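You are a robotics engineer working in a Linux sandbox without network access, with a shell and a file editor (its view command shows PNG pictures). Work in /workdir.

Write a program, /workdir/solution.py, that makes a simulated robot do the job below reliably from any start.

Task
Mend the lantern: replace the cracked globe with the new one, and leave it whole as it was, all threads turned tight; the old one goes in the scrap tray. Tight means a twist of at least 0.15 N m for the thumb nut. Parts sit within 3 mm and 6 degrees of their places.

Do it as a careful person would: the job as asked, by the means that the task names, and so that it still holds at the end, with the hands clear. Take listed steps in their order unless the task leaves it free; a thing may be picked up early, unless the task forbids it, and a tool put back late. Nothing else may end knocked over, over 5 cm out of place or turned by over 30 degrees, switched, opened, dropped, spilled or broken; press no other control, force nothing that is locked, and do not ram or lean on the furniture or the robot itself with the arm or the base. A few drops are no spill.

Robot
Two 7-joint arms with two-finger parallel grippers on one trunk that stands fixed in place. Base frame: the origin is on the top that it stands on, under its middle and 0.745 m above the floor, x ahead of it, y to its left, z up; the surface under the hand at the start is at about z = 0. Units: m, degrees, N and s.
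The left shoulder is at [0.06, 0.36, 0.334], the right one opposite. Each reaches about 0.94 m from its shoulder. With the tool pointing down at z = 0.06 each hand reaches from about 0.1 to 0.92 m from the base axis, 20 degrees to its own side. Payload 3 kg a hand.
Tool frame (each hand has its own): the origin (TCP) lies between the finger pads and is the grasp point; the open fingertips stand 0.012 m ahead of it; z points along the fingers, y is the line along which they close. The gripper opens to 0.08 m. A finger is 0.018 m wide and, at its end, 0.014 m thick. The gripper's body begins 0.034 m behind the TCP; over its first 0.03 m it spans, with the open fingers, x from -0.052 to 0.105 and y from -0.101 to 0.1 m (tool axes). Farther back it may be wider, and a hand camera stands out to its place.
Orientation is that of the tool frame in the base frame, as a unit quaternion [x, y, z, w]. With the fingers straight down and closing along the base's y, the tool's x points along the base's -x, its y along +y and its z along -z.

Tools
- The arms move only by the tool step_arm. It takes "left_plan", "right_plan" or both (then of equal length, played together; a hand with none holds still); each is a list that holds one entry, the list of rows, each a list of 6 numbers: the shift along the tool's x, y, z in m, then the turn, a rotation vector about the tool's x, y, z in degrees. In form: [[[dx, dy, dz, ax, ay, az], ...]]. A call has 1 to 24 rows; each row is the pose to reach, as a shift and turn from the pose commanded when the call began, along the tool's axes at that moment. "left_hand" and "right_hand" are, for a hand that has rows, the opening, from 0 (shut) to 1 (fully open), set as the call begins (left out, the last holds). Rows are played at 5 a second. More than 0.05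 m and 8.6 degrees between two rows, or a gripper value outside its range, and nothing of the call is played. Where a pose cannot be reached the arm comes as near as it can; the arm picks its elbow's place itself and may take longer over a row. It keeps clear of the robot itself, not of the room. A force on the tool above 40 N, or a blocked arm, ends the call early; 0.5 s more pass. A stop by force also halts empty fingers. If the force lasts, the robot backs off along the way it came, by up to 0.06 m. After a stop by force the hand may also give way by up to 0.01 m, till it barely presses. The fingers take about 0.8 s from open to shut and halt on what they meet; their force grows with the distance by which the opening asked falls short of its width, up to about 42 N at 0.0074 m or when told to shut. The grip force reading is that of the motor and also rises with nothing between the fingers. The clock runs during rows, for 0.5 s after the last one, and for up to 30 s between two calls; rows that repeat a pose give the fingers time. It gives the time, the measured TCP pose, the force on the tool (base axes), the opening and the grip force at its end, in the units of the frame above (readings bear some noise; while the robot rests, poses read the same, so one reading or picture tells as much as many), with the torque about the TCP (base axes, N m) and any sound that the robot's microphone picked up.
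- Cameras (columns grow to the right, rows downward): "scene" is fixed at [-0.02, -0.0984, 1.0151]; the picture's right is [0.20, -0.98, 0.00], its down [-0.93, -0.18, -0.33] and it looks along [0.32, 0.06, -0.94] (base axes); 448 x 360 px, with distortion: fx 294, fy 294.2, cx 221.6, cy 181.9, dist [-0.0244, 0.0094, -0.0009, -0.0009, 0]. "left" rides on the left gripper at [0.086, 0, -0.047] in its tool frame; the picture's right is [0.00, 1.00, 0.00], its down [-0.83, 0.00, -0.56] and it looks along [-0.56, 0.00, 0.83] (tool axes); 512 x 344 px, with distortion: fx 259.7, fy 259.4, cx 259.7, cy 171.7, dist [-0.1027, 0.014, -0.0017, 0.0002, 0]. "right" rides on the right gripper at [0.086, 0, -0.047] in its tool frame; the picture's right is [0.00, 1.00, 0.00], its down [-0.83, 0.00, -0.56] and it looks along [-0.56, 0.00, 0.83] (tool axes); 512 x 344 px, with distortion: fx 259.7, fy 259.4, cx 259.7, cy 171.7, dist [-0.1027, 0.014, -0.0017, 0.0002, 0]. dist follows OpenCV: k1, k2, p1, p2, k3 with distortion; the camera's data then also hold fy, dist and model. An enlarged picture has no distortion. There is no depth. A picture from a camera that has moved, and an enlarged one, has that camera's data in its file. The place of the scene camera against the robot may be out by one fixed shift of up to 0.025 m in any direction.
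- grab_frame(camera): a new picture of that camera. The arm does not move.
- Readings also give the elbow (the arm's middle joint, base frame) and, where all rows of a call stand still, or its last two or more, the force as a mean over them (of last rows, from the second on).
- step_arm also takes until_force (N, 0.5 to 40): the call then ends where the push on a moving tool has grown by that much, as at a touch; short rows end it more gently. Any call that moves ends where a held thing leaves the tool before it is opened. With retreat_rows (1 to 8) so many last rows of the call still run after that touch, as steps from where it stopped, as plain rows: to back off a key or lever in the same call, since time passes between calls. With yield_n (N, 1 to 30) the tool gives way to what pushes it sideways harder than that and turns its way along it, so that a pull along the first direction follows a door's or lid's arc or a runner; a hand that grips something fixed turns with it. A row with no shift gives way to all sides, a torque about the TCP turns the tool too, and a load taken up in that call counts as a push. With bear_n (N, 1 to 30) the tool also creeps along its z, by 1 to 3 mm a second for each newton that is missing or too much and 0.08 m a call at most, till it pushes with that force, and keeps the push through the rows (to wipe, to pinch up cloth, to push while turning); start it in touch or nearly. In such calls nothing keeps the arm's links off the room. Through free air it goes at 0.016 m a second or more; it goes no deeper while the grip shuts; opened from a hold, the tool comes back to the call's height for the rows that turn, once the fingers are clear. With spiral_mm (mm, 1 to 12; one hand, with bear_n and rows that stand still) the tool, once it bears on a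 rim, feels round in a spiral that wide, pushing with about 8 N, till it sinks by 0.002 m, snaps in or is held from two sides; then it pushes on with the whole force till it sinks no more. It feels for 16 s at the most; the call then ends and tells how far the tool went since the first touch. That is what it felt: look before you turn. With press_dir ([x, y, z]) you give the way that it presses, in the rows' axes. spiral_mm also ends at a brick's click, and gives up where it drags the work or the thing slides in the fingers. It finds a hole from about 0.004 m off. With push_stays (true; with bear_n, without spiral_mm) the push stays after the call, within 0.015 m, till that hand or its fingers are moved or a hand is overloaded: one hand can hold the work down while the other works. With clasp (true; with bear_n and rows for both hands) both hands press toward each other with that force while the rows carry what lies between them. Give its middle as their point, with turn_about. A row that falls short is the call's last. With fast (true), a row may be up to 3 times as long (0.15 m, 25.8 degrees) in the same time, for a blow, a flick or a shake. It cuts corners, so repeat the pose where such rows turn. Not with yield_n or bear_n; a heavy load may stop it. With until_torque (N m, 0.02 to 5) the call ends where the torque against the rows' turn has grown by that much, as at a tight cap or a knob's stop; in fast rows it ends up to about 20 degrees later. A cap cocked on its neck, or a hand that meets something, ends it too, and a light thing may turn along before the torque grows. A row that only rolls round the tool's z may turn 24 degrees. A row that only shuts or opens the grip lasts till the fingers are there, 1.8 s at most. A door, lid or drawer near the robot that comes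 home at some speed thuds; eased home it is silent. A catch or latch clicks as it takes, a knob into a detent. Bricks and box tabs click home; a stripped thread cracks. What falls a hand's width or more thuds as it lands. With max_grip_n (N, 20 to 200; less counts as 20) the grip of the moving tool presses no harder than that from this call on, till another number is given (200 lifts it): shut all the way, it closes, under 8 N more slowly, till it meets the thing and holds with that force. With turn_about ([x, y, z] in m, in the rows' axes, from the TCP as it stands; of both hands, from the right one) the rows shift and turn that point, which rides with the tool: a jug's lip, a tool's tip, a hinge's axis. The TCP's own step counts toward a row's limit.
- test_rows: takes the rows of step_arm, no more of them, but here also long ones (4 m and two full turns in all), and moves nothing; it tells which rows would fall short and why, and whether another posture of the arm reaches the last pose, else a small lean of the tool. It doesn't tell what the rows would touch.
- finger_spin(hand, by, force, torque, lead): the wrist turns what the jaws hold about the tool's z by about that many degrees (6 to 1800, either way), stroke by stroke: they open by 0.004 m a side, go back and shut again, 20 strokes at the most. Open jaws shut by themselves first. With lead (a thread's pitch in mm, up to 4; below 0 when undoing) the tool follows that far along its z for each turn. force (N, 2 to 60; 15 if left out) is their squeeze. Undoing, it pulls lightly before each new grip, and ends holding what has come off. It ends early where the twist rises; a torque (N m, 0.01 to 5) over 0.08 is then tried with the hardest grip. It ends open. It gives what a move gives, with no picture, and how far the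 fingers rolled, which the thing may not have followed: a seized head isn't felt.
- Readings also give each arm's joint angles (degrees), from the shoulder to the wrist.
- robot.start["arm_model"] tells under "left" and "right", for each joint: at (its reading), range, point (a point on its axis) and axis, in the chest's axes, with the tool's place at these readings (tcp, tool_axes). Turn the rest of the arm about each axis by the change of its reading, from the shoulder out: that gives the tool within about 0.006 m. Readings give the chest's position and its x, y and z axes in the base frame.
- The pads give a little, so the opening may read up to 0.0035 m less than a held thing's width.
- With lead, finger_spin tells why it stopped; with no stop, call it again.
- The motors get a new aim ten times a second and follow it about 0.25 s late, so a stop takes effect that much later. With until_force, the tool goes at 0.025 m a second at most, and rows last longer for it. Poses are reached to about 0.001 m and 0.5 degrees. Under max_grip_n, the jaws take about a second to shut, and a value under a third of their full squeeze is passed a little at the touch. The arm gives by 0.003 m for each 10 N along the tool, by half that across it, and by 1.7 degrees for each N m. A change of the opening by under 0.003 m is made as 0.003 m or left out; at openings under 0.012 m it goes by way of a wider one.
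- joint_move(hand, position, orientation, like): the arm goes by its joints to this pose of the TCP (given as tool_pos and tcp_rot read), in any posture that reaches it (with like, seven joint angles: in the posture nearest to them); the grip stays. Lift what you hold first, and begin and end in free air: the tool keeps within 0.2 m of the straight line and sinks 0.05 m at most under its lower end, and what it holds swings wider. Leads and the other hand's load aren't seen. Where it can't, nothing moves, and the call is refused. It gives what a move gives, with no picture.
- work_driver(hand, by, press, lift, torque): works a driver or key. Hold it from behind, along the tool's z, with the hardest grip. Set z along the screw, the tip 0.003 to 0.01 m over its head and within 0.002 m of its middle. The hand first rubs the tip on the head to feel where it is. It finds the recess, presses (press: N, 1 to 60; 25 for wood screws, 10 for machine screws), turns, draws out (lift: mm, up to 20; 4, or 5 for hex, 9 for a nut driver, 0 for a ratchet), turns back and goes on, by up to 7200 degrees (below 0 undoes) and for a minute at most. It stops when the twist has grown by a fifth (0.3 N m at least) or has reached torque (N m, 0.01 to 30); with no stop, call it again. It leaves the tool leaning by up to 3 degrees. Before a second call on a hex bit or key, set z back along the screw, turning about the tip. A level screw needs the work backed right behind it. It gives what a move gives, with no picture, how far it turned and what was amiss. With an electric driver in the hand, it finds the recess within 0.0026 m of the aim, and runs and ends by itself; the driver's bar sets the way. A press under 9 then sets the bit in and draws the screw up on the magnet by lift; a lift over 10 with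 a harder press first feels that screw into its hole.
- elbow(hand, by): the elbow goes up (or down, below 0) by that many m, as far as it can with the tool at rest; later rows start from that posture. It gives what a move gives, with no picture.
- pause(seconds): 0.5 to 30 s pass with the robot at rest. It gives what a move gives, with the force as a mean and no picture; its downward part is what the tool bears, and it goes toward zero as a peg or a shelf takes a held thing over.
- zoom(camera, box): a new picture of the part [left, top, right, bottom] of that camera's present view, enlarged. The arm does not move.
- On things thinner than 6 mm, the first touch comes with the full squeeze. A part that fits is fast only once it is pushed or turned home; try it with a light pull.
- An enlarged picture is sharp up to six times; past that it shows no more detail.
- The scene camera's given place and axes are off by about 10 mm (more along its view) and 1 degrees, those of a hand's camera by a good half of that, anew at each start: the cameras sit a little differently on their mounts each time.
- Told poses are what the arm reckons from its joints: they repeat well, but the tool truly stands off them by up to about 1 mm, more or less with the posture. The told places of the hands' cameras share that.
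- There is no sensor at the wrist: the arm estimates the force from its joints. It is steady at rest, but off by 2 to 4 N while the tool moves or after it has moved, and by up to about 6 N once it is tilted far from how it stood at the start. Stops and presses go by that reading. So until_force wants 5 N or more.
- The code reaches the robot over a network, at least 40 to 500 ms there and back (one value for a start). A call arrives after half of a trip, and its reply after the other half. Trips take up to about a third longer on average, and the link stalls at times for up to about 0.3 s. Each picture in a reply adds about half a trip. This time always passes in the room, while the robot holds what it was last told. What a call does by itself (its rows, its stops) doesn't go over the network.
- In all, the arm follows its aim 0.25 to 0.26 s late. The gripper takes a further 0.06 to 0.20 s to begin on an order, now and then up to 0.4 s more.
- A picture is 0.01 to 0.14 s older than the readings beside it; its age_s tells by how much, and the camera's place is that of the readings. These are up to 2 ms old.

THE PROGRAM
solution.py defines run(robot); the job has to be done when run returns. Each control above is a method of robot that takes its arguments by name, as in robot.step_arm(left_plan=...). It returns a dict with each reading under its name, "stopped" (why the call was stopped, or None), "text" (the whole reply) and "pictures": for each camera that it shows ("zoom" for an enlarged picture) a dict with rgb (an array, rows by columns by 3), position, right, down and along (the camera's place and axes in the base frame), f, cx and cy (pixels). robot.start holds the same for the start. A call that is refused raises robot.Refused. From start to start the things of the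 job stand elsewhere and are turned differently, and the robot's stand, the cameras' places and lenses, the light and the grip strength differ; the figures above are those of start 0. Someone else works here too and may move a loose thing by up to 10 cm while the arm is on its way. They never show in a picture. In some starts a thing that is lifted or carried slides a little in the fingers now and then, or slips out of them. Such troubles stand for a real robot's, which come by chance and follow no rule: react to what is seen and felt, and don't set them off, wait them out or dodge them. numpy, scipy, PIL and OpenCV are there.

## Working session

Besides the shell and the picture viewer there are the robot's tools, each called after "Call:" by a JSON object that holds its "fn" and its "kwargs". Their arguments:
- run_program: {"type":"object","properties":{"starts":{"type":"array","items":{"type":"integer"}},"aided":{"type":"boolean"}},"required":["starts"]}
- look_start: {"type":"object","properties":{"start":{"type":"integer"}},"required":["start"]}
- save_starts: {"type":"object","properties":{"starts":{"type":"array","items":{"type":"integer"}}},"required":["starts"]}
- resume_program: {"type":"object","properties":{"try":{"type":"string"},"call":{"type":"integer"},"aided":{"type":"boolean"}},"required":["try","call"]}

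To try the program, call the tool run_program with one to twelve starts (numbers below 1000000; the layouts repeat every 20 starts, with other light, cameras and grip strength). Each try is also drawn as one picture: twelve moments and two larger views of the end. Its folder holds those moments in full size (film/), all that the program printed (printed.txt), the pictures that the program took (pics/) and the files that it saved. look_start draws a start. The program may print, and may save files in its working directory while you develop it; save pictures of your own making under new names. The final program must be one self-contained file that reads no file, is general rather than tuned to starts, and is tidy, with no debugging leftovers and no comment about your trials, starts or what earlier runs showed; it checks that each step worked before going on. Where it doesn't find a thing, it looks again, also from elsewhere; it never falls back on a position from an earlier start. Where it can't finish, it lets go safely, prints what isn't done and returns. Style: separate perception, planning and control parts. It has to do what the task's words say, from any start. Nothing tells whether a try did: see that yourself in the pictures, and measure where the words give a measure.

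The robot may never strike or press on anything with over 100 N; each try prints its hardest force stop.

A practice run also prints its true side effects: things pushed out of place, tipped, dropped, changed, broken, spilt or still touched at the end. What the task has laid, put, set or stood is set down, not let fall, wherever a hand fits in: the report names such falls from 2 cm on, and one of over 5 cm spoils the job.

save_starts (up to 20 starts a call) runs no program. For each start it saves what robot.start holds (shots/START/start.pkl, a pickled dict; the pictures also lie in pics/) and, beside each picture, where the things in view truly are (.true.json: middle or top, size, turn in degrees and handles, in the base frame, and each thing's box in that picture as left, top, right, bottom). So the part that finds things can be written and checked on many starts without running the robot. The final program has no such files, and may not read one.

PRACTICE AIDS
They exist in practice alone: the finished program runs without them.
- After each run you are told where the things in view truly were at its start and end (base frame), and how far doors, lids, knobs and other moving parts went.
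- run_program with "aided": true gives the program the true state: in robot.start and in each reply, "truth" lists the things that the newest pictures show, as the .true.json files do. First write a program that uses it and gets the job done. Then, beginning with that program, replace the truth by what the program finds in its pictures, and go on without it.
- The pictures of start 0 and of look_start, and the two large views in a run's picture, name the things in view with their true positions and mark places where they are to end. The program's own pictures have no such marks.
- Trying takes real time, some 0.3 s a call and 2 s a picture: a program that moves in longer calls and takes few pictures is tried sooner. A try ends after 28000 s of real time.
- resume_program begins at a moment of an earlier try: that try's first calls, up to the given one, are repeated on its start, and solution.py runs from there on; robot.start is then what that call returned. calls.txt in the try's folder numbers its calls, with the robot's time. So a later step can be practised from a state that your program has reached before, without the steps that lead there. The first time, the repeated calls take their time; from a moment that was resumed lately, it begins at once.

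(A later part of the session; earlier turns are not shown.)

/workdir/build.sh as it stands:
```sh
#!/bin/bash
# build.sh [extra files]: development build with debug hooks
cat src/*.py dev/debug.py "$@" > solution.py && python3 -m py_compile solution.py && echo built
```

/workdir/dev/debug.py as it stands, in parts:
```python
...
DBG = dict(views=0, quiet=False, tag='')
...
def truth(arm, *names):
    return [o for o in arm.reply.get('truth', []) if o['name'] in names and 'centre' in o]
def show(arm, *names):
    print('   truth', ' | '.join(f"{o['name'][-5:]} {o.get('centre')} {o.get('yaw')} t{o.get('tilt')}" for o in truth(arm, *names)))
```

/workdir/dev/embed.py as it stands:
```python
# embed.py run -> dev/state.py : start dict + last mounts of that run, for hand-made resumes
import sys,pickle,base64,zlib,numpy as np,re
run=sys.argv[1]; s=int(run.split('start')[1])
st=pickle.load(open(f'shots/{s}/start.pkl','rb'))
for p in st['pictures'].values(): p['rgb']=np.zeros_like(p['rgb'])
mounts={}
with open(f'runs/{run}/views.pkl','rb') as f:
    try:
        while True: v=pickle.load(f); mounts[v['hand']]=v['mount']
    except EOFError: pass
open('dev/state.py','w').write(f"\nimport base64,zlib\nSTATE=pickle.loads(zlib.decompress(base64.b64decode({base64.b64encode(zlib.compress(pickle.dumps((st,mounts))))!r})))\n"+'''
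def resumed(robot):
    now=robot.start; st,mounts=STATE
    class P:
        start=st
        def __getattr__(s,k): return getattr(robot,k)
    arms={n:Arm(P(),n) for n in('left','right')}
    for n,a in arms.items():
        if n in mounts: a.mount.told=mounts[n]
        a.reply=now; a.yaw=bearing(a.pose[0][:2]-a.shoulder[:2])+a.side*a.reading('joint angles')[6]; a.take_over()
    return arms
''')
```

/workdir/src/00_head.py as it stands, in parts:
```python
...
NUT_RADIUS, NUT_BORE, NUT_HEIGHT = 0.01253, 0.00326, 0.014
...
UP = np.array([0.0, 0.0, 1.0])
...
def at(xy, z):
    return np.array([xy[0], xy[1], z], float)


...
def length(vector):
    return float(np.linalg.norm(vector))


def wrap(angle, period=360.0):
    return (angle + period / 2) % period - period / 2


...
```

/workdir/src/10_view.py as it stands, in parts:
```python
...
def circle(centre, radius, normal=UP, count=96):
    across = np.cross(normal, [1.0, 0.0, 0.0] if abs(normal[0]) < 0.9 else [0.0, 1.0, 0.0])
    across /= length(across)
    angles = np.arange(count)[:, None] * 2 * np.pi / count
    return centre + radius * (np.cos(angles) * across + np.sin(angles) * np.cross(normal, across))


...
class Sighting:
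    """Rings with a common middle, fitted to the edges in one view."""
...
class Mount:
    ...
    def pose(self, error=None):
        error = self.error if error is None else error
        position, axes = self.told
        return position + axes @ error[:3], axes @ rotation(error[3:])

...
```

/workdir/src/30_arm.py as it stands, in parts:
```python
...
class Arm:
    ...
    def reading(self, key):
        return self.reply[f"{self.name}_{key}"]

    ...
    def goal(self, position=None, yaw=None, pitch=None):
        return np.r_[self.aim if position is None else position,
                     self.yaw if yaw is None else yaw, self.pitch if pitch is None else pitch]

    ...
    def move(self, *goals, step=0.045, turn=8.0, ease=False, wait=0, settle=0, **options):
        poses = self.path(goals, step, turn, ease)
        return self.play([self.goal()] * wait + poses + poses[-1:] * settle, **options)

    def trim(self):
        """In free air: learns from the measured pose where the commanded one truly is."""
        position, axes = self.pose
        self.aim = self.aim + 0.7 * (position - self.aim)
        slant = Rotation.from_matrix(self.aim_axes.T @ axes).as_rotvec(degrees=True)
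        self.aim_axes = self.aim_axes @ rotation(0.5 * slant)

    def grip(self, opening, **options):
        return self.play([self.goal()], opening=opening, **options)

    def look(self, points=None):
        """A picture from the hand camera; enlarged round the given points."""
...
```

Call:
{"fn": "resume_program", "kwargs": {"try": "007_start9", "call": 109, "aided": true}}

```text
start 9: the program ran to its end; ended at 228 s after 46 calls; force stops 22, the hardest at 78 N; side effects: none; picture: runs/008_start9/film.png
truly, at the start (base frame, m): lantern base middle [0.373, -0.001, 0.071], turned -92.0 degrees; new globe middle [0.255, 0.252, 0.042], turned -175.0 degrees; lantern hood middle [0.373, -0.001, 0.143], turned -92.0 degrees; thumb nut middle [0.375, 0.047, 0.139], turned -92.0 degrees; thumb nut middle [0.371, -0.049, 0.139], turned -92.0 degrees; cracked globe middle [0.373, -0.001, 0.09], turned -92.0 degrees; scrap tray top [0.301, -0.254, 0.004], turned -95.0 degrees; leaflet middle [0.575, 0.03, 0.133], turned -90.0 degrees
truly, at the end (base frame, m): lantern base middle [0.362, -0.042, 0.071], turned -130.0 degrees; new globe middle [0.255, 0.252, 0.042], turned -175.0 degrees; lantern hood middle [0.362, -0.042, 0.143], turned -130.0 degrees; thumb nut middle [0.393, -0.006, 0.139], turned -130.0 degrees; thumb nut middle [0.331, -0.079, 0.144], turned 159.0 degrees; cracked globe middle [0.361, -0.042, 0.09], turned -129.0 degrees; scrap tray top [0.301, -0.254, 0.004], turned -95.0 degrees; leaflet middle [0.575, 0.03, 0.133], turned -90.0 degrees; scrap tray middle [0.301, -0.254, 0.015], turned -95.0 degrees; parts tray middle [0.296, 0.298, 0.008], turned -83.0 degrees; small tier middle [0.33, -0.47, 0.013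], turned -93.0 degrees
z -0.05 gap 0.0237 gf 44.6 q7 -6.5 {'stopped': 'stopped in row 2 (right hand): the force on the tool passed its limit at 60 N (the readings are from after the stop); the commanded pose is now the measured one', 'stops so far': '19, the hardest at 78 N', 'stopped in row 2 (right hand)': 'the force on the tool passed its limit at 60 N (the readings are from after the stop); the commanded pose is now the measured one'}
  ~[207.9] r [0.4169 0.0047 0.1788] yaw 56 err [ 4.   2.6 39.8] F [-2.7, -1.2, -7.2] Tz 0.07 gap 0.0237 gf 43.6 q7 -7.0 {'stopped': 'stopped in row 2 (right hand): the force on the tool passed its limit at 50 N (the readings are from after the stop); the commanded pose is now the measured one', 'stops so far': '20, the hardest at 78 N', 'stopped in row 2 (right hand)': 'the force on the tool passed its limit at 50 N (the readings are from after the stop); the commanded pose is now the measured one'}
  ~[209.1] r [0.4203 0.0064 0.1791] yaw 56 err [ 3.4  1.7 41.1] F [-1.7, -1.6, -7.3] Tz 0.0 gap 0.0237 gf 44.2 q7 -6.5 {'stopped': 'stopped in row 2 (right hand): the force on the tool passed its limit at 46 N (the readings are from after the stop); the commanded pose is now the measured one', 'stops so far': '21, the hardest at 78 N', 'stopped in row 2 (right hand)': 'the force on the tool passed its limit at 46 N (the readings are from after the stop); the commanded pose is now the measured one'}
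  ~[210.2] r [0.4235 0.0091 0.1789] yaw 56 err [ 3.2  2.7 41.9] F [-1.5, 0.4, -8.1] Tz -0.2 gap 0.0237 gf 44.2 q7 -6.3 {'stopped': 'stopped in row 2 (right hand): the force on the tool passed its limit at 51 N (the readings are from after the stop); the commanded pose is now the measured one', 'stops so far': '22, the hardest at 78 N', 'stopped in row 2 (right hand)': 'the force on the tool passed its limit at 51 N (the readings are from after the stop); the commanded pose is now the measured one'}
probe r 0.022 tip z 0.1669 cmd 0.12499999999999999 [  0.3   4.  -20.6]
probe r 0.026 tip z 0.14739999999999998 cmd 0.141 [-2.9 -6.7 15.7]
probe r 0.03 tip z 0.1473 cmd 0.13899999999999998 [-4.7 -7.9 22.2]
   truth  base [0.372, -0.023, 0.079] -134.0 t12 | b nut [0.413, 0.022, 0.136] -134.0 t12 | b nut [0.348, -0.044, 0.161] 161.0 t12
open0 sup 0.00 world [ 0.3713 -0.0578  0.1522] tool [-0.37  1.1   5.54] F [-1.7 -0.7  0.6] gap 0.0365
   truth  base [0.362, -0.042, 0.071] -130.0 t0 | b nut [0.393, -0.006, 0.139] -130.0 t0 | b nut [0.331, -0.079, 0.144] 159.0 t0
```

Call:
{"fn": "resume_program", "kwargs": {"try": "007_start9", "call": 110, "aided": true}}

```text
start 9: the program ran to its end; ended at 259 s after 66 calls; force stops 0; side effects: lantern nut2 is still touched; picture: runs/009_start9/film.png
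truly, at the start (base frame, m): lantern base middle [0.373, -0.001, 0.071], turned -92.0 degrees; new globe middle [0.255, 0.252, 0.042], turned -175.0 degrees; lantern hood middle [0.373, -0.001, 0.143], turned -92.0 degrees; thumb nut middle [0.375, 0.047, 0.139], turned -92.0 degrees; thumb nut middle [0.371, -0.049, 0.139], turned -92.0 degrees; cracked globe middle [0.373, -0.001, 0.09], turned -92.0 degrees; scrap tray top [0.301, -0.254, 0.004], turned -95.0 degrees; leaflet middle [0.575, 0.03, 0.133], turned -90.0 degrees
truly, at the end (base frame, m): lantern base middle [0.373, -0.008, 0.071], turned -89.0 degrees; new globe middle [0.255, 0.252, 0.042], turned -175.0 degrees; lantern hood middle [0.373, -0.008, 0.143], turned -89.0 degrees; thumb nut middle [0.373, 0.04, 0.139], turned -89.0 degrees; thumb nut middle [0.374, -0.056, 0.168], turned -102.0 degrees; cracked globe middle [0.372, -0.007, 0.09], turned -90.0 degrees; scrap tray top [0.301, -0.254, 0.004], turned -95.0 degrees; leaflet middle [0.575, 0.03, 0.133], turned -90.0 degrees; scrap tray middle [0.301, -0.254, 0.015], turned -95.0 degrees; parts tray middle [0.296, 0.298, 0.008], turned -83.0 degrees; small tier middle [0.33, -0.47, 0.013], turned -93.0 degrees
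yaw 57.385623690204156
probe r 0.014 tip z 0.14479999999999998 cmd 0.143 [-1.4 -0.8  5.5]
probe r 0.018 tip z 0.14329999999999998 cmd 0.141 [-1.8 -1.4  4.7]
probe r 0.022 tip z 0.14179999999999998 cmd 0.13999999999999999 [-2.5 -2.4  5.1]
probe r 0.026 tip z 0.13949999999999999 cmd 0.13899999999999998 [-4.5 -1.5  2.7]
probe r 0.03 tip z 0.13529999999999998 cmd 0.13399999999999998 [-3.2  1.9  4.5]
   truth  base [0.373, -0.007, 0.071] -91.0 t0 | b nut [0.373, 0.041, 0.139] -91.0 t0 | b nut [0.372, -0.055, 0.144] -145.0 t0
open0 sup 0.91 world [ 0.3723 -0.0541  0.1508] tool [0.31 0.01 5.1 ] F [-1.2  0.2  0.7] gap 0.036
open1 sup 0.95 world [ 0.3732 -0.0543  0.151 ] tool [-0.29 -0.68  4.27] F [-1.   0.3  1.8] gap 0.0306
   truth  base [0.373, -0.007, 0.071] -90.0 t0 | b nut [0.373, 0.041, 0.139] -90.0 t0 | b nut [0.372, -0.055, 0.145] 34.0 t0
open2 sup 0.94 world [ 0.3727 -0.0547  0.1512] tool [0.52 0.12 4.52] F [-0.7  0.6  0.2] gap 0.0306
open3 sup 0.91 world [ 0.3739 -0.055   0.1515] tool [-0.37 -0.63  4.52] F [-1.8  0.2  0.6] gap 0.0306
   truth  base [0.373, -0.007, 0.071] -90.0 t0 | b nut [0.373, 0.041, 0.139] -90.0 t0 | b nut [0.373, -0.055, 0.145] -146.0 t0
   pull [-0.5  3.6 -5.1] -0.0008294100727119502
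  pulled sup 0.86 world [ 0.3729 -0.0547  0.1523] tool [-0.41  0.05  4.34] F [-1.4 -0.6 -2.8] gap 0.0237
open4 sup 0.93 world [ 0.3735 -0.0553  0.1518] tool [0.73 0.11 4.16] F [-1.8  0.2  0. ] gap 0.0306
   pull [-0.1  0.2 -1.3] 8.160781753677182e-05
  pulled sup 0.88 world [ 0.3738 -0.0551  0.1534] tool [0.66 0.06 4.15] F [-0.8 -0.7  0. ] gap 0.0237
   pull [-1.5  1.  -1.3] -0.00011839218246323391
  pulled2 sup 0.89 world [ 0.374  -0.0553  0.1552] tool [0.64 0.06 4.17] F [-2.2  0.1  0. ] gap 0.0237
   truth  base [0.373, -0.008, 0.071] -89.0 t0 | b nut [0.373, 0.04, 0.139] -89.0 t0 | b nut [0.374, -0.056, 0.149] -58.0 t0
   truth  base [0.373, -0.008, 0.071] -89.0 t0 | b nut [0.373, 0.04, 0.139] -89.0 t0 | b nut [0.374, -0.056, 0.168] -102.0 t0
```

```bash
cd /workdir; cat $(ls -d runs/* | tail -1)/printed.txt | cut -c1-170 | head -24
```

```text
yaw 57.385623690204156
probe r 0.014 tip z 0.14479999999999998 cmd 0.143 [-1.4 -0.8  5.5]
probe r 0.018 tip z 0.14329999999999998 cmd 0.141 [-1.8 -1.4  4.7]
probe r 0.022 tip z 0.14179999999999998 cmd 0.13999999999999999 [-2.5 -2.4  5.1]
probe r 0.026 tip z 0.13949999999999999 cmd 0.13899999999999998 [-4.5 -1.5  2.7]
probe r 0.03 tip z 0.13529999999999998 cmd 0.13399999999999998 [-3.2  1.9  4.5]
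   truth  base [0.373, -0.007, 0.071] -91.0 t0 | b nut [0.373, 0.041, 0.139] -91.0 t0 | b nut [0.372, -0.055, 0.144] -145.0 t0
open0 sup 0.91 world [ 0.3723 -0.0541  0.1508] tool [0.31 0.01 5.1 ] F [-1.2  0.2  0.7] gap 0.036
open1 sup 0.95 world [ 0.3732 -0.0543  0.151 ] tool [-0.29 -0.68  4.27] F [-1.   0.3  1.8] gap 0.0306
   truth  base [0.373, -0.007, 0.071] -90.0 t0 | b nut [0.373, 0.041, 0.139] -90.0 t0 | b nut [0.372, -0.055, 0.145] 34.0 t0
open2 sup 0.94 world [ 0.3727 -0.0547  0.1512] tool [0.52 0.12 4.52] F [-0.7  0.6  0.2] gap 0.0306
open3 sup 0.91 world [ 0.3739 -0.055   0.1515] tool [-0.37 -0.63  4.52] F [-1.8  0.2  0.6] gap 0.0306
   truth  base [0.373, -0.007, 0.071] -90.0 t0 | b nut [0.373, 0.041, 0.139] -90.0 t0 | b nut [0.373, -0.055, 0.145] -146.0 t0
   pull [-0.5  3.6 -5.1] -0.0008294100727119502
  pulled sup 0.86 world [ 0.3729 -0.0547  0.1523] tool [-0.41  0.05  4.34] F [-1.4 -0.6 -2.8] gap 0.0237
open4 sup 0.93 world [ 0.3735 -0.0553  0.1518] tool [0.73 0.11 4.16] F [-1.8  0.2  0. ] gap 0.0306
   pull [-0.1  0.2 -1.3] 8.160781753677182e-05
  pulled sup 0.88 world [ 0.3738 -0.0551  0.1534] tool [0.66 0.06 4.15] F [-0.8 -0.7  0. ] gap 0.0237
   pull [-1.5  1.  -1.3] -0.00011839218246323391
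  pulled2 sup 0.89 world [ 0.374  -0.0553  0.1552] tool [0.64 0.06 4.17] F [-2.2  0.1  0. ] gap 0.0237
   truth  base [0.373, -0.008, 0.071] -89.0 t0 | b nut [0.373, 0.04, 0.139] -89.0 t0 | b nut [0.374, -0.056, 0.149] -58.0 t0
   truth  base [0.373, -0.008, 0.071] -89.0 t0 | b nut [0.373, 0.04, 0.139] -89.0 t0 | b nut [0.374, -0.056, 0.168] -102.0 t0
```

```bash
cd /workdir
tail -3 runs/009_start9/calls.txt; python3 dev/embed.py 009_start9; cat > dev/e4.py <<'E'

def run(robot):
    arms=resumed(robot); a=arms['right']
    DBG['quiet']=True
    assert a.gap<0.025
    yn=a.yaw; H=0.0055; A=42
    def see(tag,c,spans=(9,4,1.5)):
        DBG['tag']=tag
        v=a.look(circle(c,0.017)); s=Sighting(v,c,(NUT_RADIUS,NUT_BORE),spans=spans)
        p,R=a.pose
        print(tag,'sup %.2f'%s.support,'world',s.centre,'tool',np.round(R.T@(s.centre-p)*1000,2),'F',a.force,'Tz',a.reading('ft_torque')[2])
        return s
    stud=np.array([0.3735,-0.0553])
    for dy in (A,):
        a.move(a.goal(None,yn+dy),settle=2); a.trim()
        DBG['tag']='stud'; a.look(circle(at(stud,0.148),0.026))
    s=see('held',a.pose[0]-UP*0.0042); off=s.centre-a.pose[0]
    a.move(a.goal(at(stud,0.157)-off),step=0.01,settle=2); a.trim()
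    f0=a.force
    for z in (0.155,0.1535,0.152,0.151):
        a.move(a.goal(at(stud,z)-off),settle=1); print('down',z,a.pose[0]+off,a.force-f0)
    a.move(a.goal(a.aim-UP*0.00025,yn-A),turn=12,settle=1); print('turned',a.pose[0]+off,a.force-f0); show(a,'thumb nut','lantern base')
    c=see('held',a.pose[0]+off).centre
    for k in range(40):
        a.move(a.goal(c+UP*H,yn+A),turn=23,wait=2,settle=1,opening=0.031); a.trim()
        s=see(f'open{k}',c)
        if s.support<0.5: return
        c=s.centre
        if length(c[:2]-a.pose[0][:2])>0.0008:
            a.aim=a.pose[0]; a.move(a.goal(c+UP*H),settle=1)
        if c[2]<0.1466: break
        st=a.move(a.goal(a.aim-UP*0.001*A/180,yn-A),turn=23,wait=3,opening=0,until_torque=0.25)
        if k%3==0: show(a,'thumb nut','lantern base')
        c=c-UP*0.001*A/180
    print('CHECKPOINT',a.reply['clock'],c)
    for k in range(4):
        a.grip(0); T=[]
        for d in range(12):
            a.move(a.goal(a.aim-UP*0.001*7/360,a.yaw-7))
            b=truth(a,'lantern base')[0]; n=truth(a,'thumb nut')[-1]
            T.append((a.reading('ft_torque')[2],b['yaw'],wrap(n['yaw']-b['yaw'])))
            if abs(b['yaw']+89)>14: break
        print(T)
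        if abs(b['yaw']+89)>14: break
        a.move(a.goal(c+UP*H,yn+A),turn=23,wait=2,settle=1,opening=0.031); a.trim()
        c=see('open',c).centre
        a.aim=a.pose[0]; a.move(a.goal(c+UP*H),settle=1)
    a.grip(0.031); show(a,'thumb nut','lantern base'); see('end',c)
E
./build.sh dev/state.py dev/e4.py
```

```text
174 255.5 s zoom
175 258.1 s step_arm
176 258.3 s zoom
built
```

```bash
cd /workdir; ls; ls src dev runs; wc -l src/* dev/*.py solution.py
```

```text
__pycache__
build.sh
dev
mont.py
montage.py
my
pics
runs
shots
solution.py
src
start0
dev:
base.py
debug.py
e1.py
e2.py
e3.py
e4.py
embed.py
state.py
t1.py
t2.py
vis0.py

runs:
002_start10
002_start9
003_start9
004_start9
005_start9
006_start0
006_start1
006_start4
006_start9
007_start9
008_start9
009_start9

src:
00_head.py
10_view.py
30_arm.py
   56 src/00_head.py
  197 src/10_view.py
  109 src/30_arm.py
   50 dev/base.py
   18 dev/debug.py
   35 dev/e1.py
   52 dev/e2.py
   51 dev/e3.py
   48 dev/e4.py
   22 dev/embed.py
   14 dev/state.py
   26 dev/t1.py
   48 dev/t2.py
   66 dev/vis0.py
  442 solution.py
 1234 total
```

```bash
cd /workdir; cat src/00_head.py src/10_view.py
```

```text
"""Change the globe of a lantern with two arms and their hand cameras.

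Parts: measures of the things, perception, planning, control, and the job itself.
Lengths are in metres and angles in degrees, in the robot's base frame.
"""
import math

import cv2
import numpy as np
from scipy import ndimage
from scipy.optimize import least_squares
from scipy.spatial.transform import Rotation

# ======================================================================================
# Measures of the things
# ======================================================================================

POST_OFFSET = 0.048         # from the lantern's axis to each post
NUT_RADIUS, NUT_BORE, NUT_HEIGHT = 0.01253, 0.00326, 0.014
NUT_TOP = 0.146             # top of a tight nut

UP = np.array([0.0, 0.0, 1.0])


class Trouble(Exception):
    """A step did not work."""


def at(xy, z):
    return np.array([xy[0], xy[1], z], float)


def heading(angle):
    return np.array([math.cos(math.radians(angle)), math.sin(math.radians(angle))])


def bearing(vector):
    return math.degrees(math.atan2(vector[1], vector[0]))


def length(vector):
    return float(np.linalg.norm(vector))


def wrap(angle, period=360.0):
    return (angle + period / 2) % period - period / 2


def rotation(vector):
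    return Rotation.from_rotvec(vector, degrees=True).as_matrix()


def tool_axes(yaw, pitch=0.0):
    """Fingers down. At yaw 0 the camera rides on the -x side; pitch swings the fingers to that side."""
    return rotation([0, 0, yaw]) @ np.diag([-1.0, 1.0, -1.0]) @ rotation([0, pitch, 0])


# ======================================================================================
# Perception
# ======================================================================================

class View:
    """One picture with the place of its camera, which rides on a carrier (a tool, or the base)."""

    def __init__(self, picture, carrier, mount):
        self.rgb = np.asarray(picture["rgb"], np.float32)
        self.height, self.width = self.rgb.shape[:2]
        self.focal = np.array([picture["f"], picture.get("fy", picture["f"])], float)
        self.middle = np.array([picture["cx"], picture["cy"]], float)
        self.dist = np.array(picture.get("dist", np.zeros(5)), float)
        self.carrier = carrier
        self.place(mount)

    def place(self, mount):
        position, axes = self.carrier
        self.origin, self.axes = position + axes @ mount[0], axes @ mount[1]

    def project(self, points):
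        local = (np.asarray(points) - self.origin) @ self.axes
        flat = np.clip(local[..., :2] / np.maximum(local[..., 2:], 1e-3), -1.7, 1.7)
        x, y = flat[..., 0], flat[..., 1]
        k1, k2, p1, p2, k3 = self.dist
        r2 = x * x + y * y
        gain = 1 + r2 * (k1 + r2 * (k2 + r2 * k3))
        bent = np.stack([x * gain + 2 * p1 * x * y + p2 * (r2 + 2 * x * x),
                         y * gain + p1 * (r2 + 2 * y * y) + 2 * p2 * x * y], -1)
        return self.middle + self.focal * bent

    def rays(self, pixels):
        """Unit rays through pixels, in the camera's axes."""
        flat = (np.asarray(pixels, float).reshape(-1, 2) - self.middle) / self.focal
        if len(flat) and self.dist.any():
            flat = cv2.undistortPoints(flat[:, None], np.eye(3), self.dist)[:, 0]
        rays = np.c_[flat, np.ones(len(flat))]
        return rays / np.linalg.norm(rays, axis=1, keepdims=True)

    def holds(self, pixels, margin=2):
        u, v = pixels[..., 0], pixels[..., 1]
        return (u > margin) & (u < self.width - 1 - margin) & (v > margin) & (v < self.height - 1 - margin)

    def sample(self, pixels, image=None):
        pixels = pixels.astype(np.float32)
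        return cv2.remap(self.rgb if image is None else image, pixels[..., 0], pixels[..., 1],
                         cv2.INTER_LINEAR, borderMode=cv2.BORDER_REPLICATE)

    def pixel_size(self, point):
        return float((point - self.origin) @ self.axes[:, 2] / self.focal[0])


class Plan:
    """A view redrawn as from straight above, true to scale for all that lies at height z."""

    def __init__(self, view, xy, z, reach, cell):
        steps = np.arange(-round(reach / cell), round(reach / cell) + 1) * cell
        self.cell = cell
        self.points = np.stack(np.broadcast_arrays(xy[0] + steps[None, :], xy[1] + steps[:, None], z), -1)
        pixels = view.project(self.points)
        blur = 0.4 * cell / max(view.pixel_size(at(xy, z)), 1e-5)
        self.rgb = view.sample(pixels, cv2.GaussianBlur(view.rgb, (0, 0), min(blur, 6)) if blur > 0.6 else None)
        self.seen = view.holds(pixels)
        logs = cv2.GaussianBlur(np.log(self.rgb + 12), (0, 0), 0.9)
        gx, gy = cv2.Sobel(logs, cv2.CV_32F, 1, 0) / 8, cv2.Sobel(logs, cv2.CV_32F, 0, 1) / 8
        weight = cv2.erode(self.seen.astype(np.uint8), np.ones((5, 5), np.uint8))
        weight = weight / ((gx * gx + gy * gy).sum(-1) + 0.0015)
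        self.edges = ((gx * gx - gy * gy).sum(-1) * weight, (2 * gx * gy).sum(-1) * weight)

    def ring_score(self, radius):
        """For each cell, how well edges follow a circle round it: about 0.8 for a whole clean one."""
        radius = radius / self.cell
        y, x = np.mgrid[-int(radius + 3):int(radius + 3) + 1, -int(radius + 3):int(radius + 3) + 1].astype(np.float32)
        distance = np.hypot(x, y) + 1e-6
        kernel = np.exp(-0.5 * ((distance - radius) / 0.7) ** 2)
        kernel /= kernel.sum() * distance ** 2
        return (cv2.filter2D(self.edges[0], -1, kernel * (x * x - y * y), borderType=cv2.BORDER_CONSTANT)
                + cv2.filter2D(self.edges[1], -1, kernel * 2 * x * y, borderType=cv2.BORDER_CONSTANT))

    def peaks(self, score, count=1, apart=0.01):
        """The best places of a score map, as (score, point)."""
        size = 2 * int(apart / self.cell / 2) + 1
        rows, columns = np.nonzero(score >= ndimage.maximum_filter(score, max(size, 3)))
        order = np.argsort(-score[rows, columns])[:count]
        return [(float(score[rows[i], columns[i]]), self.points[rows[i], columns[i]].copy()) for i in order]


def circle(centre, radius, normal=UP, count=96):
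    across = np.cross(normal, [1.0, 0.0, 0.0] if abs(normal[0]) < 0.9 else [0.0, 1.0, 0.0])
    across /= length(across)
    angles = np.arange(count)[:, None] * 2 * np.pi / count
    return centre + radius * (np.cos(angles) * across + np.sin(angles) * np.cross(normal, across))


def edge_rays(view, curve, span, use=None):
    """Rays to the strongest edge within span pixels of each point of a closed curve."""
    pixels = view.project(curve)
    tangent = np.roll(pixels, -1, 0) - np.roll(pixels, 1, 0)
    normal = tangent[:, ::-1] * [1, -1] / (np.linalg.norm(tangent, axis=1, keepdims=True) + 1e-9)
    steps = np.arange(-span - 1.5, span + 1.51, 0.25)
    profile = view.sample(pixels[:, None] + normal[:, None] * steps[None, :, None], cv2.GaussianBlur(view.rgb, (0, 0), 0.7))
    slope = 4 * np.linalg.norm(ndimage.gaussian_filter1d(profile, 2.0, axis=1, order=1, mode="nearest"), axis=-1)
    slope, steps = slope[:, 6:-6], steps[6:-6]
    best = slope.argmax(1)
    index, inner = np.arange(len(pixels)), np.clip(best, 1, len(steps) - 2)
    before, peak, after = slope[index, inner - 1], slope[index, inner], slope[index, inner + 1]
    shift = steps[inner] + 0.125 * (before - after) / np.minimum(before - 2 * peak + after, -1e-6)
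    good = (best == inner) & (peak > 1.5) & view.holds(pixels, span + 1)
    if use is not None:
        good &= use
    return view.rays((pixels + normal * shift[:, None])[good])


def ring_errors(view, rays, centre, radius, normal=UP):
    """By how many pixels each ray misses a circle."""
    rays = rays @ view.axes.T
    distance = (centre - view.origin) @ normal / (rays @ normal)
    radial = view.origin + rays * distance[:, None] - centre
    size = np.linalg.norm(radial, axis=1) + 1e-9
    radial /= size[:, None]
    across = np.cross(rays, np.cross(normal, radial))
    squash = np.abs((across * radial).sum(1)) / (np.linalg.norm(across, axis=1) + 1e-9)
    return (size - radius) * squash * view.focal[0] / np.abs(distance)


class Sighting:
    """Rings with a common middle, fitted to the edges in one view."""

    def __init__(self, view, centre, radii, spans=(5, 3, 1.5), free_height=True):
        self.view, self.radii, self.centre, self.support = view, radii, np.array(centre, float), 0.0
        counts = [max(32, int(120 * radius / max(radii))) for radius in radii]
        free = 3 if free_height else 2
        for span in spans:
            self.rays = [edge_rays(view, circle(self.centre, r, count=n), span) for r, n in zip(radii, counts)]
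            if sum(map(len, self.rays)) < 20:
                return
            fit = least_squares(lambda p: self.errors(np.r_[p, self.centre[free:]]), self.centre[:free],
                                loss="cauchy", f_scale=0.2 * span, x_scale=1e-3, max_nfev=25)
            self.centre[:free] = fit.x
        self.support = float(np.sum(np.abs(self.errors(self.centre)) < 0.7) / sum(counts))

    def errors(self, centre):
        return np.concatenate([ring_errors(self.view, rays, centre, r) for rays, r in zip(self.rays, self.radii)])


def sight_rings(view, guess, radii, reach, slack=0.0, cell=0.0005, free_height=True):
    """Finds rings near a guess; their distance from the camera may be out by slack."""
    plan = Plan(view, guess, guess[2], reach + 1.3 * max(radii), cell)
    near = np.linalg.norm(plan.points - guess, axis=-1) <= reach
    step = 0.8 * cell / max(radii)
    count = round(slack / length(guess - view.origin) / step)
    found = []
    for scale in 1 + step * np.arange(-count, count + 1):
        score, point = plan.peaks(near * sum(plan.ring_score(scale * r) for r in radii) / len(radii))[0]
        found.append((score, view.origin + (point - view.origin) / scale))
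    return Sighting(view, max(found, key=lambda item: item[0])[1], radii, free_height=free_height)


class Mount:
    """How a hand camera truly sits on its tool, fitted to sightings of things that stand still."""

    SPREAD = np.array([0.006, 0.006, 0.01, 0.6, 0.6, 0.6])

    def __init__(self, position, axes):
        self.told, self.error, self.records = (position, axes), np.zeros(6), []

    def pose(self, error=None):
        error = self.error if error is None else error
        position, axes = self.told
        return position + axes @ error[:3], axes @ rotation(error[3:])

    def learn(self, marks):
        """marks: for each thing, its height and its sightings. Returns the things' places and the worst misfit."""
        marks = self.records + marks

        def misses(p):
            pose, result = self.pose(p[:6]), []
            for index, (z, sightings) in enumerate(marks):
                centre = at(p[6 + 2 * index:], z)
                for sighting in sightings:
                    sighting.view.place(pose)
                    errors = sighting.errors(centre) * sighting.view.pixel_size(centre) / 0.00015
                    result.append(errors)
            return result

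        start = np.concatenate([self.error] + [sightings[-1].centre[:2] for _, sightings in marks])
        scale = np.r_[self.SPREAD, np.full(2 * len(marks), 0.005)]
        for softness in (20.0, 2.0):
            def cost(p):
                errors = np.concatenate(misses(p))
                return np.r_[softness * np.arcsinh(errors / softness) / 5, p[:6] / self.SPREAD]
            start = least_squares(cost, start, x_scale=scale, max_nfev=20).x
        misfit = 0.00015 * max(float(np.median(np.abs(errors))) for errors in misses(start))
        self.error = start[:6]
        return start[6:].reshape(-1, 2)[len(self.records):], misfit
```

```bash
cd /workdir; cat src/30_arm.py dev/debug.py dev/e4.py dev/embed.py; cat build.sh
```

```text
# ======================================================================================
# Control
# ======================================================================================

class Arm:
    """One arm with its gripper and camera. A pose is a TCP position with a yaw and a pitch (see tool_axes)."""

    def __init__(self, robot, name):
        self.robot, self.name, self.reply = robot, name, robot.start
        self.side = 1 if name == "left" else -1
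        model = robot.start["arm_model"][name]
        self.shoulder = np.array(robot.start["chest position"]) + model["point"][0]
        self.lens = robot.start["pictures"][name]
        position, axes = self.pose
        camera_axes = np.c_[self.lens["right"], self.lens["down"], self.lens["along"]]
        self.mount = Mount(axes.T @ (self.lens["position"] - position), Rotation.from_matrix(axes.T @ camera_axes).as_matrix())
        self.yaw, self.pitch = 0.0, 0.0
        self.take_over()

    def reading(self, key):
        return self.reply[f"{self.name}_{key}"]

    @property
    def pose(self):
        return np.array(self.reading("tool_pos")), Rotation.from_quat(self.reading("tcp_rot")).as_matrix()

    @property
    def gap(self):
        return self.reading("finger_gap")

    @property
    def force(self):
        return np.array(self.reading("ft_force"))

    def take_over(self):
        """Takes the measured pose for the commanded one, after a call that ended elsewhere than asked."""
        self.aim, self.aim_axes = self.pose
        self.yaw += wrap(bearing(self.aim_axes[:, 1]) - 90 - self.yaw)
        self.pitch = math.degrees(math.asin(np.clip(self.aim_axes[2, 0], -1, 1)))

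    def path(self, goals, step, turn, ease):
        """Poses, one for each row, along straight lines through the goals."""
        poses, last = [], np.r_[self.aim, self.yaw, self.pitch]
        for goal in goals:
            change = goal - last
            rows = max(length(change[:3]) / step, length(change[3:]) / turn)
            count = max(1, math.ceil(rows * (1.5 if ease else 1) - 1e-6))
            for part in np.arange(1, count + 1) / count:
                poses.append(last + change * (part * part * (3 - 2 * part) if ease else part))
            last = goal
        return poses

    def rows(self, poses):
        shifts = [self.aim_axes.T @ (pose[:3] - self.aim) for pose in poses]
        turns = [Rotation.from_matrix(self.aim_axes.T @ tool_axes(*pose[3:])).as_rotvec(degrees=True) for pose in poses]
        return [[float(value) for value in np.r_[shift, turn]] for shift, turn in zip(shifts, turns)]

    def goal(self, position=None, yaw=None, pitch=None):
        return np.r_[self.aim if position is None else position,
                     self.yaw if yaw is None else yaw, self.pitch if pitch is None else pitch]

    def play(self, poses, opening=None, **options):
        """Plays poses as rows. Returns why it stopped early, or None."""
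        if opening is not None:
            options[f"{self.name}_hand"] = float(np.clip(opening / 0.08, 0, 1))
        while poses:
            count = next((i for i, pose in enumerate(poses[:24]) if abs(pose[3] - self.yaw) > 150), 24)
            part, poses = poses[:count], poses[count:]
            self.reply = self.robot.step_arm(**{f"{self.name}_plan": [self.rows(part)]}, **options)
            options.pop(f"{self.name}_hand", None)
            self.aim, (self.yaw, self.pitch) = part[-1][:3].copy(), part[-1][3:]
            self.aim_axes = tool_axes(self.yaw, self.pitch)
            stop = self.reply["stopped"] or next((key for key in self.reply if "out of reach" in key), None)
            debug_move(self, stop)  # DEBUG
            if stop:
                self.take_over()
                return stop
        return None

    def move(self, *goals, step=0.045, turn=8.0, ease=False, wait=0, settle=0, **options):
        poses = self.path(goals, step, turn, ease)
        return self.play([self.goal()] * wait + poses + poses[-1:] * settle, **options)

    def trim(self):
        """In free air: learns from the measured pose where the commanded one truly is."""
        position, axes = self.pose
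        self.aim = self.aim + 0.7 * (position - self.aim)
        slant = Rotation.from_matrix(self.aim_axes.T @ axes).as_rotvec(degrees=True)
        self.aim_axes = self.aim_axes @ rotation(0.5 * slant)

    def grip(self, opening, **options):
        return self.play([self.goal()], opening=opening, **options)

    def look(self, points=None):
        """A picture from the hand camera; enlarged round the given points."""
        if points is None:
            picture = self.robot.grab_frame(camera=self.name)["pictures"][self.name]
        else:
            whole = View(self.lens, self.pose, self.mount.pose())
            pixels, size = whole.project(points), np.array([whole.width, whole.height])
            low, high = np.clip(pixels.min(0), 0, size), np.clip(pixels.max(0), 0, size)
            half = size * np.clip(np.max((high - low) / size), 0.2, 1.0) / 2
            middle = np.clip((low + high) / 2, half, size - half)
            box = [int(round(value)) for value in np.r_[middle - half, middle + half]]
            picture = self.robot.zoom(camera=self.name, box=box)["pictures"]["zoom"]
        debug_view(self, picture)  # DEBUG
        return View(picture, self.pose, self.mount.pose())


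import pickle, time
np.set_printoptions(precision=4, suppress=True, linewidth=220)
DBG = dict(views=0, quiet=False, tag='')
def debug_move(arm, stop):
    if DBG['quiet'] and not stop: return
    p, R = arm.pose; r = arm.reply
    extra = {k: v for k, v in r.items() if k not in ('text', 'truth', 'pictures', 'clock') and not k.startswith(('left_', 'right_', 'chest', 'right joints', 'left joints')) and v is not None}
    print(f"  ~[{r['clock']:.1f}] {arm.name[0]} {p} yaw {arm.yaw:.0f} err {np.round((p-arm.aim)*1000,1)} F {arm.reading('ft_force')} Tz {arm.reading('ft_torque')[2]} gap {arm.gap} gf {arm.reading('grasp_force')} q7 {arm.reading('joint angles')[6]} {extra or ''}")
def debug_view(arm, picture):
    DBG['views'] += 1
    pic = dict(picture); pic['rgb'] = cv2.imencode('.png', np.asarray(picture['rgb']))[1]
    with open('views.pkl', 'ab') as f:
        pickle.dump(dict(n=DBG['views'], tag=DBG['tag'], hand=arm.name, pic=pic, pose=arm.pose, mount=arm.mount.pose(), gap=arm.gap, clock=arm.reply['clock'], truth=arm.reply.get('truth')), f)
def truth(arm, *names):
    return [o for o in arm.reply.get('truth', []) if o['name'] in names and 'centre' in o]
def show(arm, *names):
    print('   truth', ' | '.join(f"{o['name'][-5:]} {o.get('centre')} {o.get('yaw')} t{o.get('tilt')}" for o in truth(arm, *names)))

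def run(robot):
    arms=resumed(robot); a=arms['right']
    DBG['quiet']=True
    assert a.gap<0.025
    yn=a.yaw; H=0.0055; A=42
    def see(tag,c,spans=(9,4,1.5)):
        DBG['tag']=tag
        v=a.look(circle(c,0.017)); s=Sighting(v,c,(NUT_RADIUS,NUT_BORE),spans=spans)
        p,R=a.pose
        print(tag,'sup %.2f'%s.support,'world',s.centre,'tool',np.round(R.T@(s.centre-p)*1000,2),'F',a.force,'Tz',a.reading('ft_torque')[2])
        return s
    stud=np.array([0.3735,-0.0553])
    for dy in (A,):
        a.move(a.goal(None,yn+dy),settle=2); a.trim()
        DBG['tag']='stud'; a.look(circle(at(stud,0.148),0.026))
    s=see('held',a.pose[0]-UP*0.0042); off=s.centre-a.pose[0]
    a.move(a.goal(at(stud,0.157)-off),step=0.01,settle=2); a.trim()
    f0=a.force
    for z in (0.155,0.1535,0.152,0.151):
        a.move(a.goal(at(stud,z)-off),settle=1); print('down',z,a.pose[0]+off,a.force-f0)
    a.move(a.goal(a.aim-UP*0.00025,yn-A),turn=12,settle=1); print('turned',a.pose[0]+off,a.force-f0); show(a,'thumb nut','lantern base')
    c=see('held',a.pose[0]+off).centre
    for k in range(40):
        a.move(a.goal(c+UP*H,yn+A),turn=23,wait=2,settle=1,opening=0.031); a.trim()
        s=see(f'open{k}',c)
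        if s.support<0.5: return
        c=s.centre
        if length(c[:2]-a.pose[0][:2])>0.0008:
            a.aim=a.pose[0]; a.move(a.goal(c+UP*H),settle=1)
        if c[2]<0.1466: break
        st=a.move(a.goal(a.aim-UP*0.001*A/180,yn-A),turn=23,wait=3,opening=0,until_torque=0.25)
        if k%3==0: show(a,'thumb nut','lantern base')
        c=c-UP*0.001*A/180
    print('CHECKPOINT',a.reply['clock'],c)
    for k in range(4):
        a.grip(0); T=[]
        for d in range(12):
            a.move(a.goal(a.aim-UP*0.001*7/360,a.yaw-7))
            b=truth(a,'lantern base')[0]; n=truth(a,'thumb nut')[-1]
            T.append((a.reading('ft_torque')[2],b['yaw'],wrap(n['yaw']-b['yaw'])))
            if abs(b['yaw']+89)>14: break
        print(T)
        if abs(b['yaw']+89)>14: break
        a.move(a.goal(c+UP*H,yn+A),turn=23,wait=2,settle=1,opening=0.031); a.trim()
        c=see('open',c).centre
        a.aim=a.pose[0]; a.move(a.goal(c+UP*H),settle=1)
    a.grip(0.031); show(a,'thumb nut','lantern base'); see('end',c)
# embed.py run -> dev/state.py : start dict + last mounts of that run, for hand-made resumes
import sys,pickle,base64,zlib,numpy as np,re
run=sys.argv[1]; s=int(run.split('start')[1])
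st=pickle.load(open(f'shots/{s}/start.pkl','rb'))
for p in st['pictures'].values(): p['rgb']=np.zeros_like(p['rgb'])
mounts={}
with open(f'runs/{run}/views.pkl','rb') as f:
    try:
        while True: v=pickle.load(f); mounts[v['hand']]=v['mount']
    except EOFError: pass
open('dev/state.py','w').write(f"\nimport base64,zlib\nSTATE=pickle.loads(zlib.decompress(base64.b64decode({base64.b64encode(zlib.compress(pickle.dumps((st,mounts))))!r})))\n"+'''
def resumed(robot):
    now=robot.start; st,mounts=STATE
    class P:
        start=st
        def __getattr__(s,k): return getattr(robot,k)
    arms={n:Arm(P(),n) for n in('left','right')}
    for n,a in arms.items():
        if n in mounts: a.mount.told=mounts[n]
        a.reply=now; a.yaw=bearing(a.pose[0][:2]-a.shoulder[:2])+a.side*a.reading('joint angles')[6]; a.take_over()
    return arms
''')
#!/bin/bash
# build.sh [extra files]: development build with debug hooks
cat src/*.py dev/debug.py "$@" > solution.py && python3 -m py_compile solution.py && echo built
```

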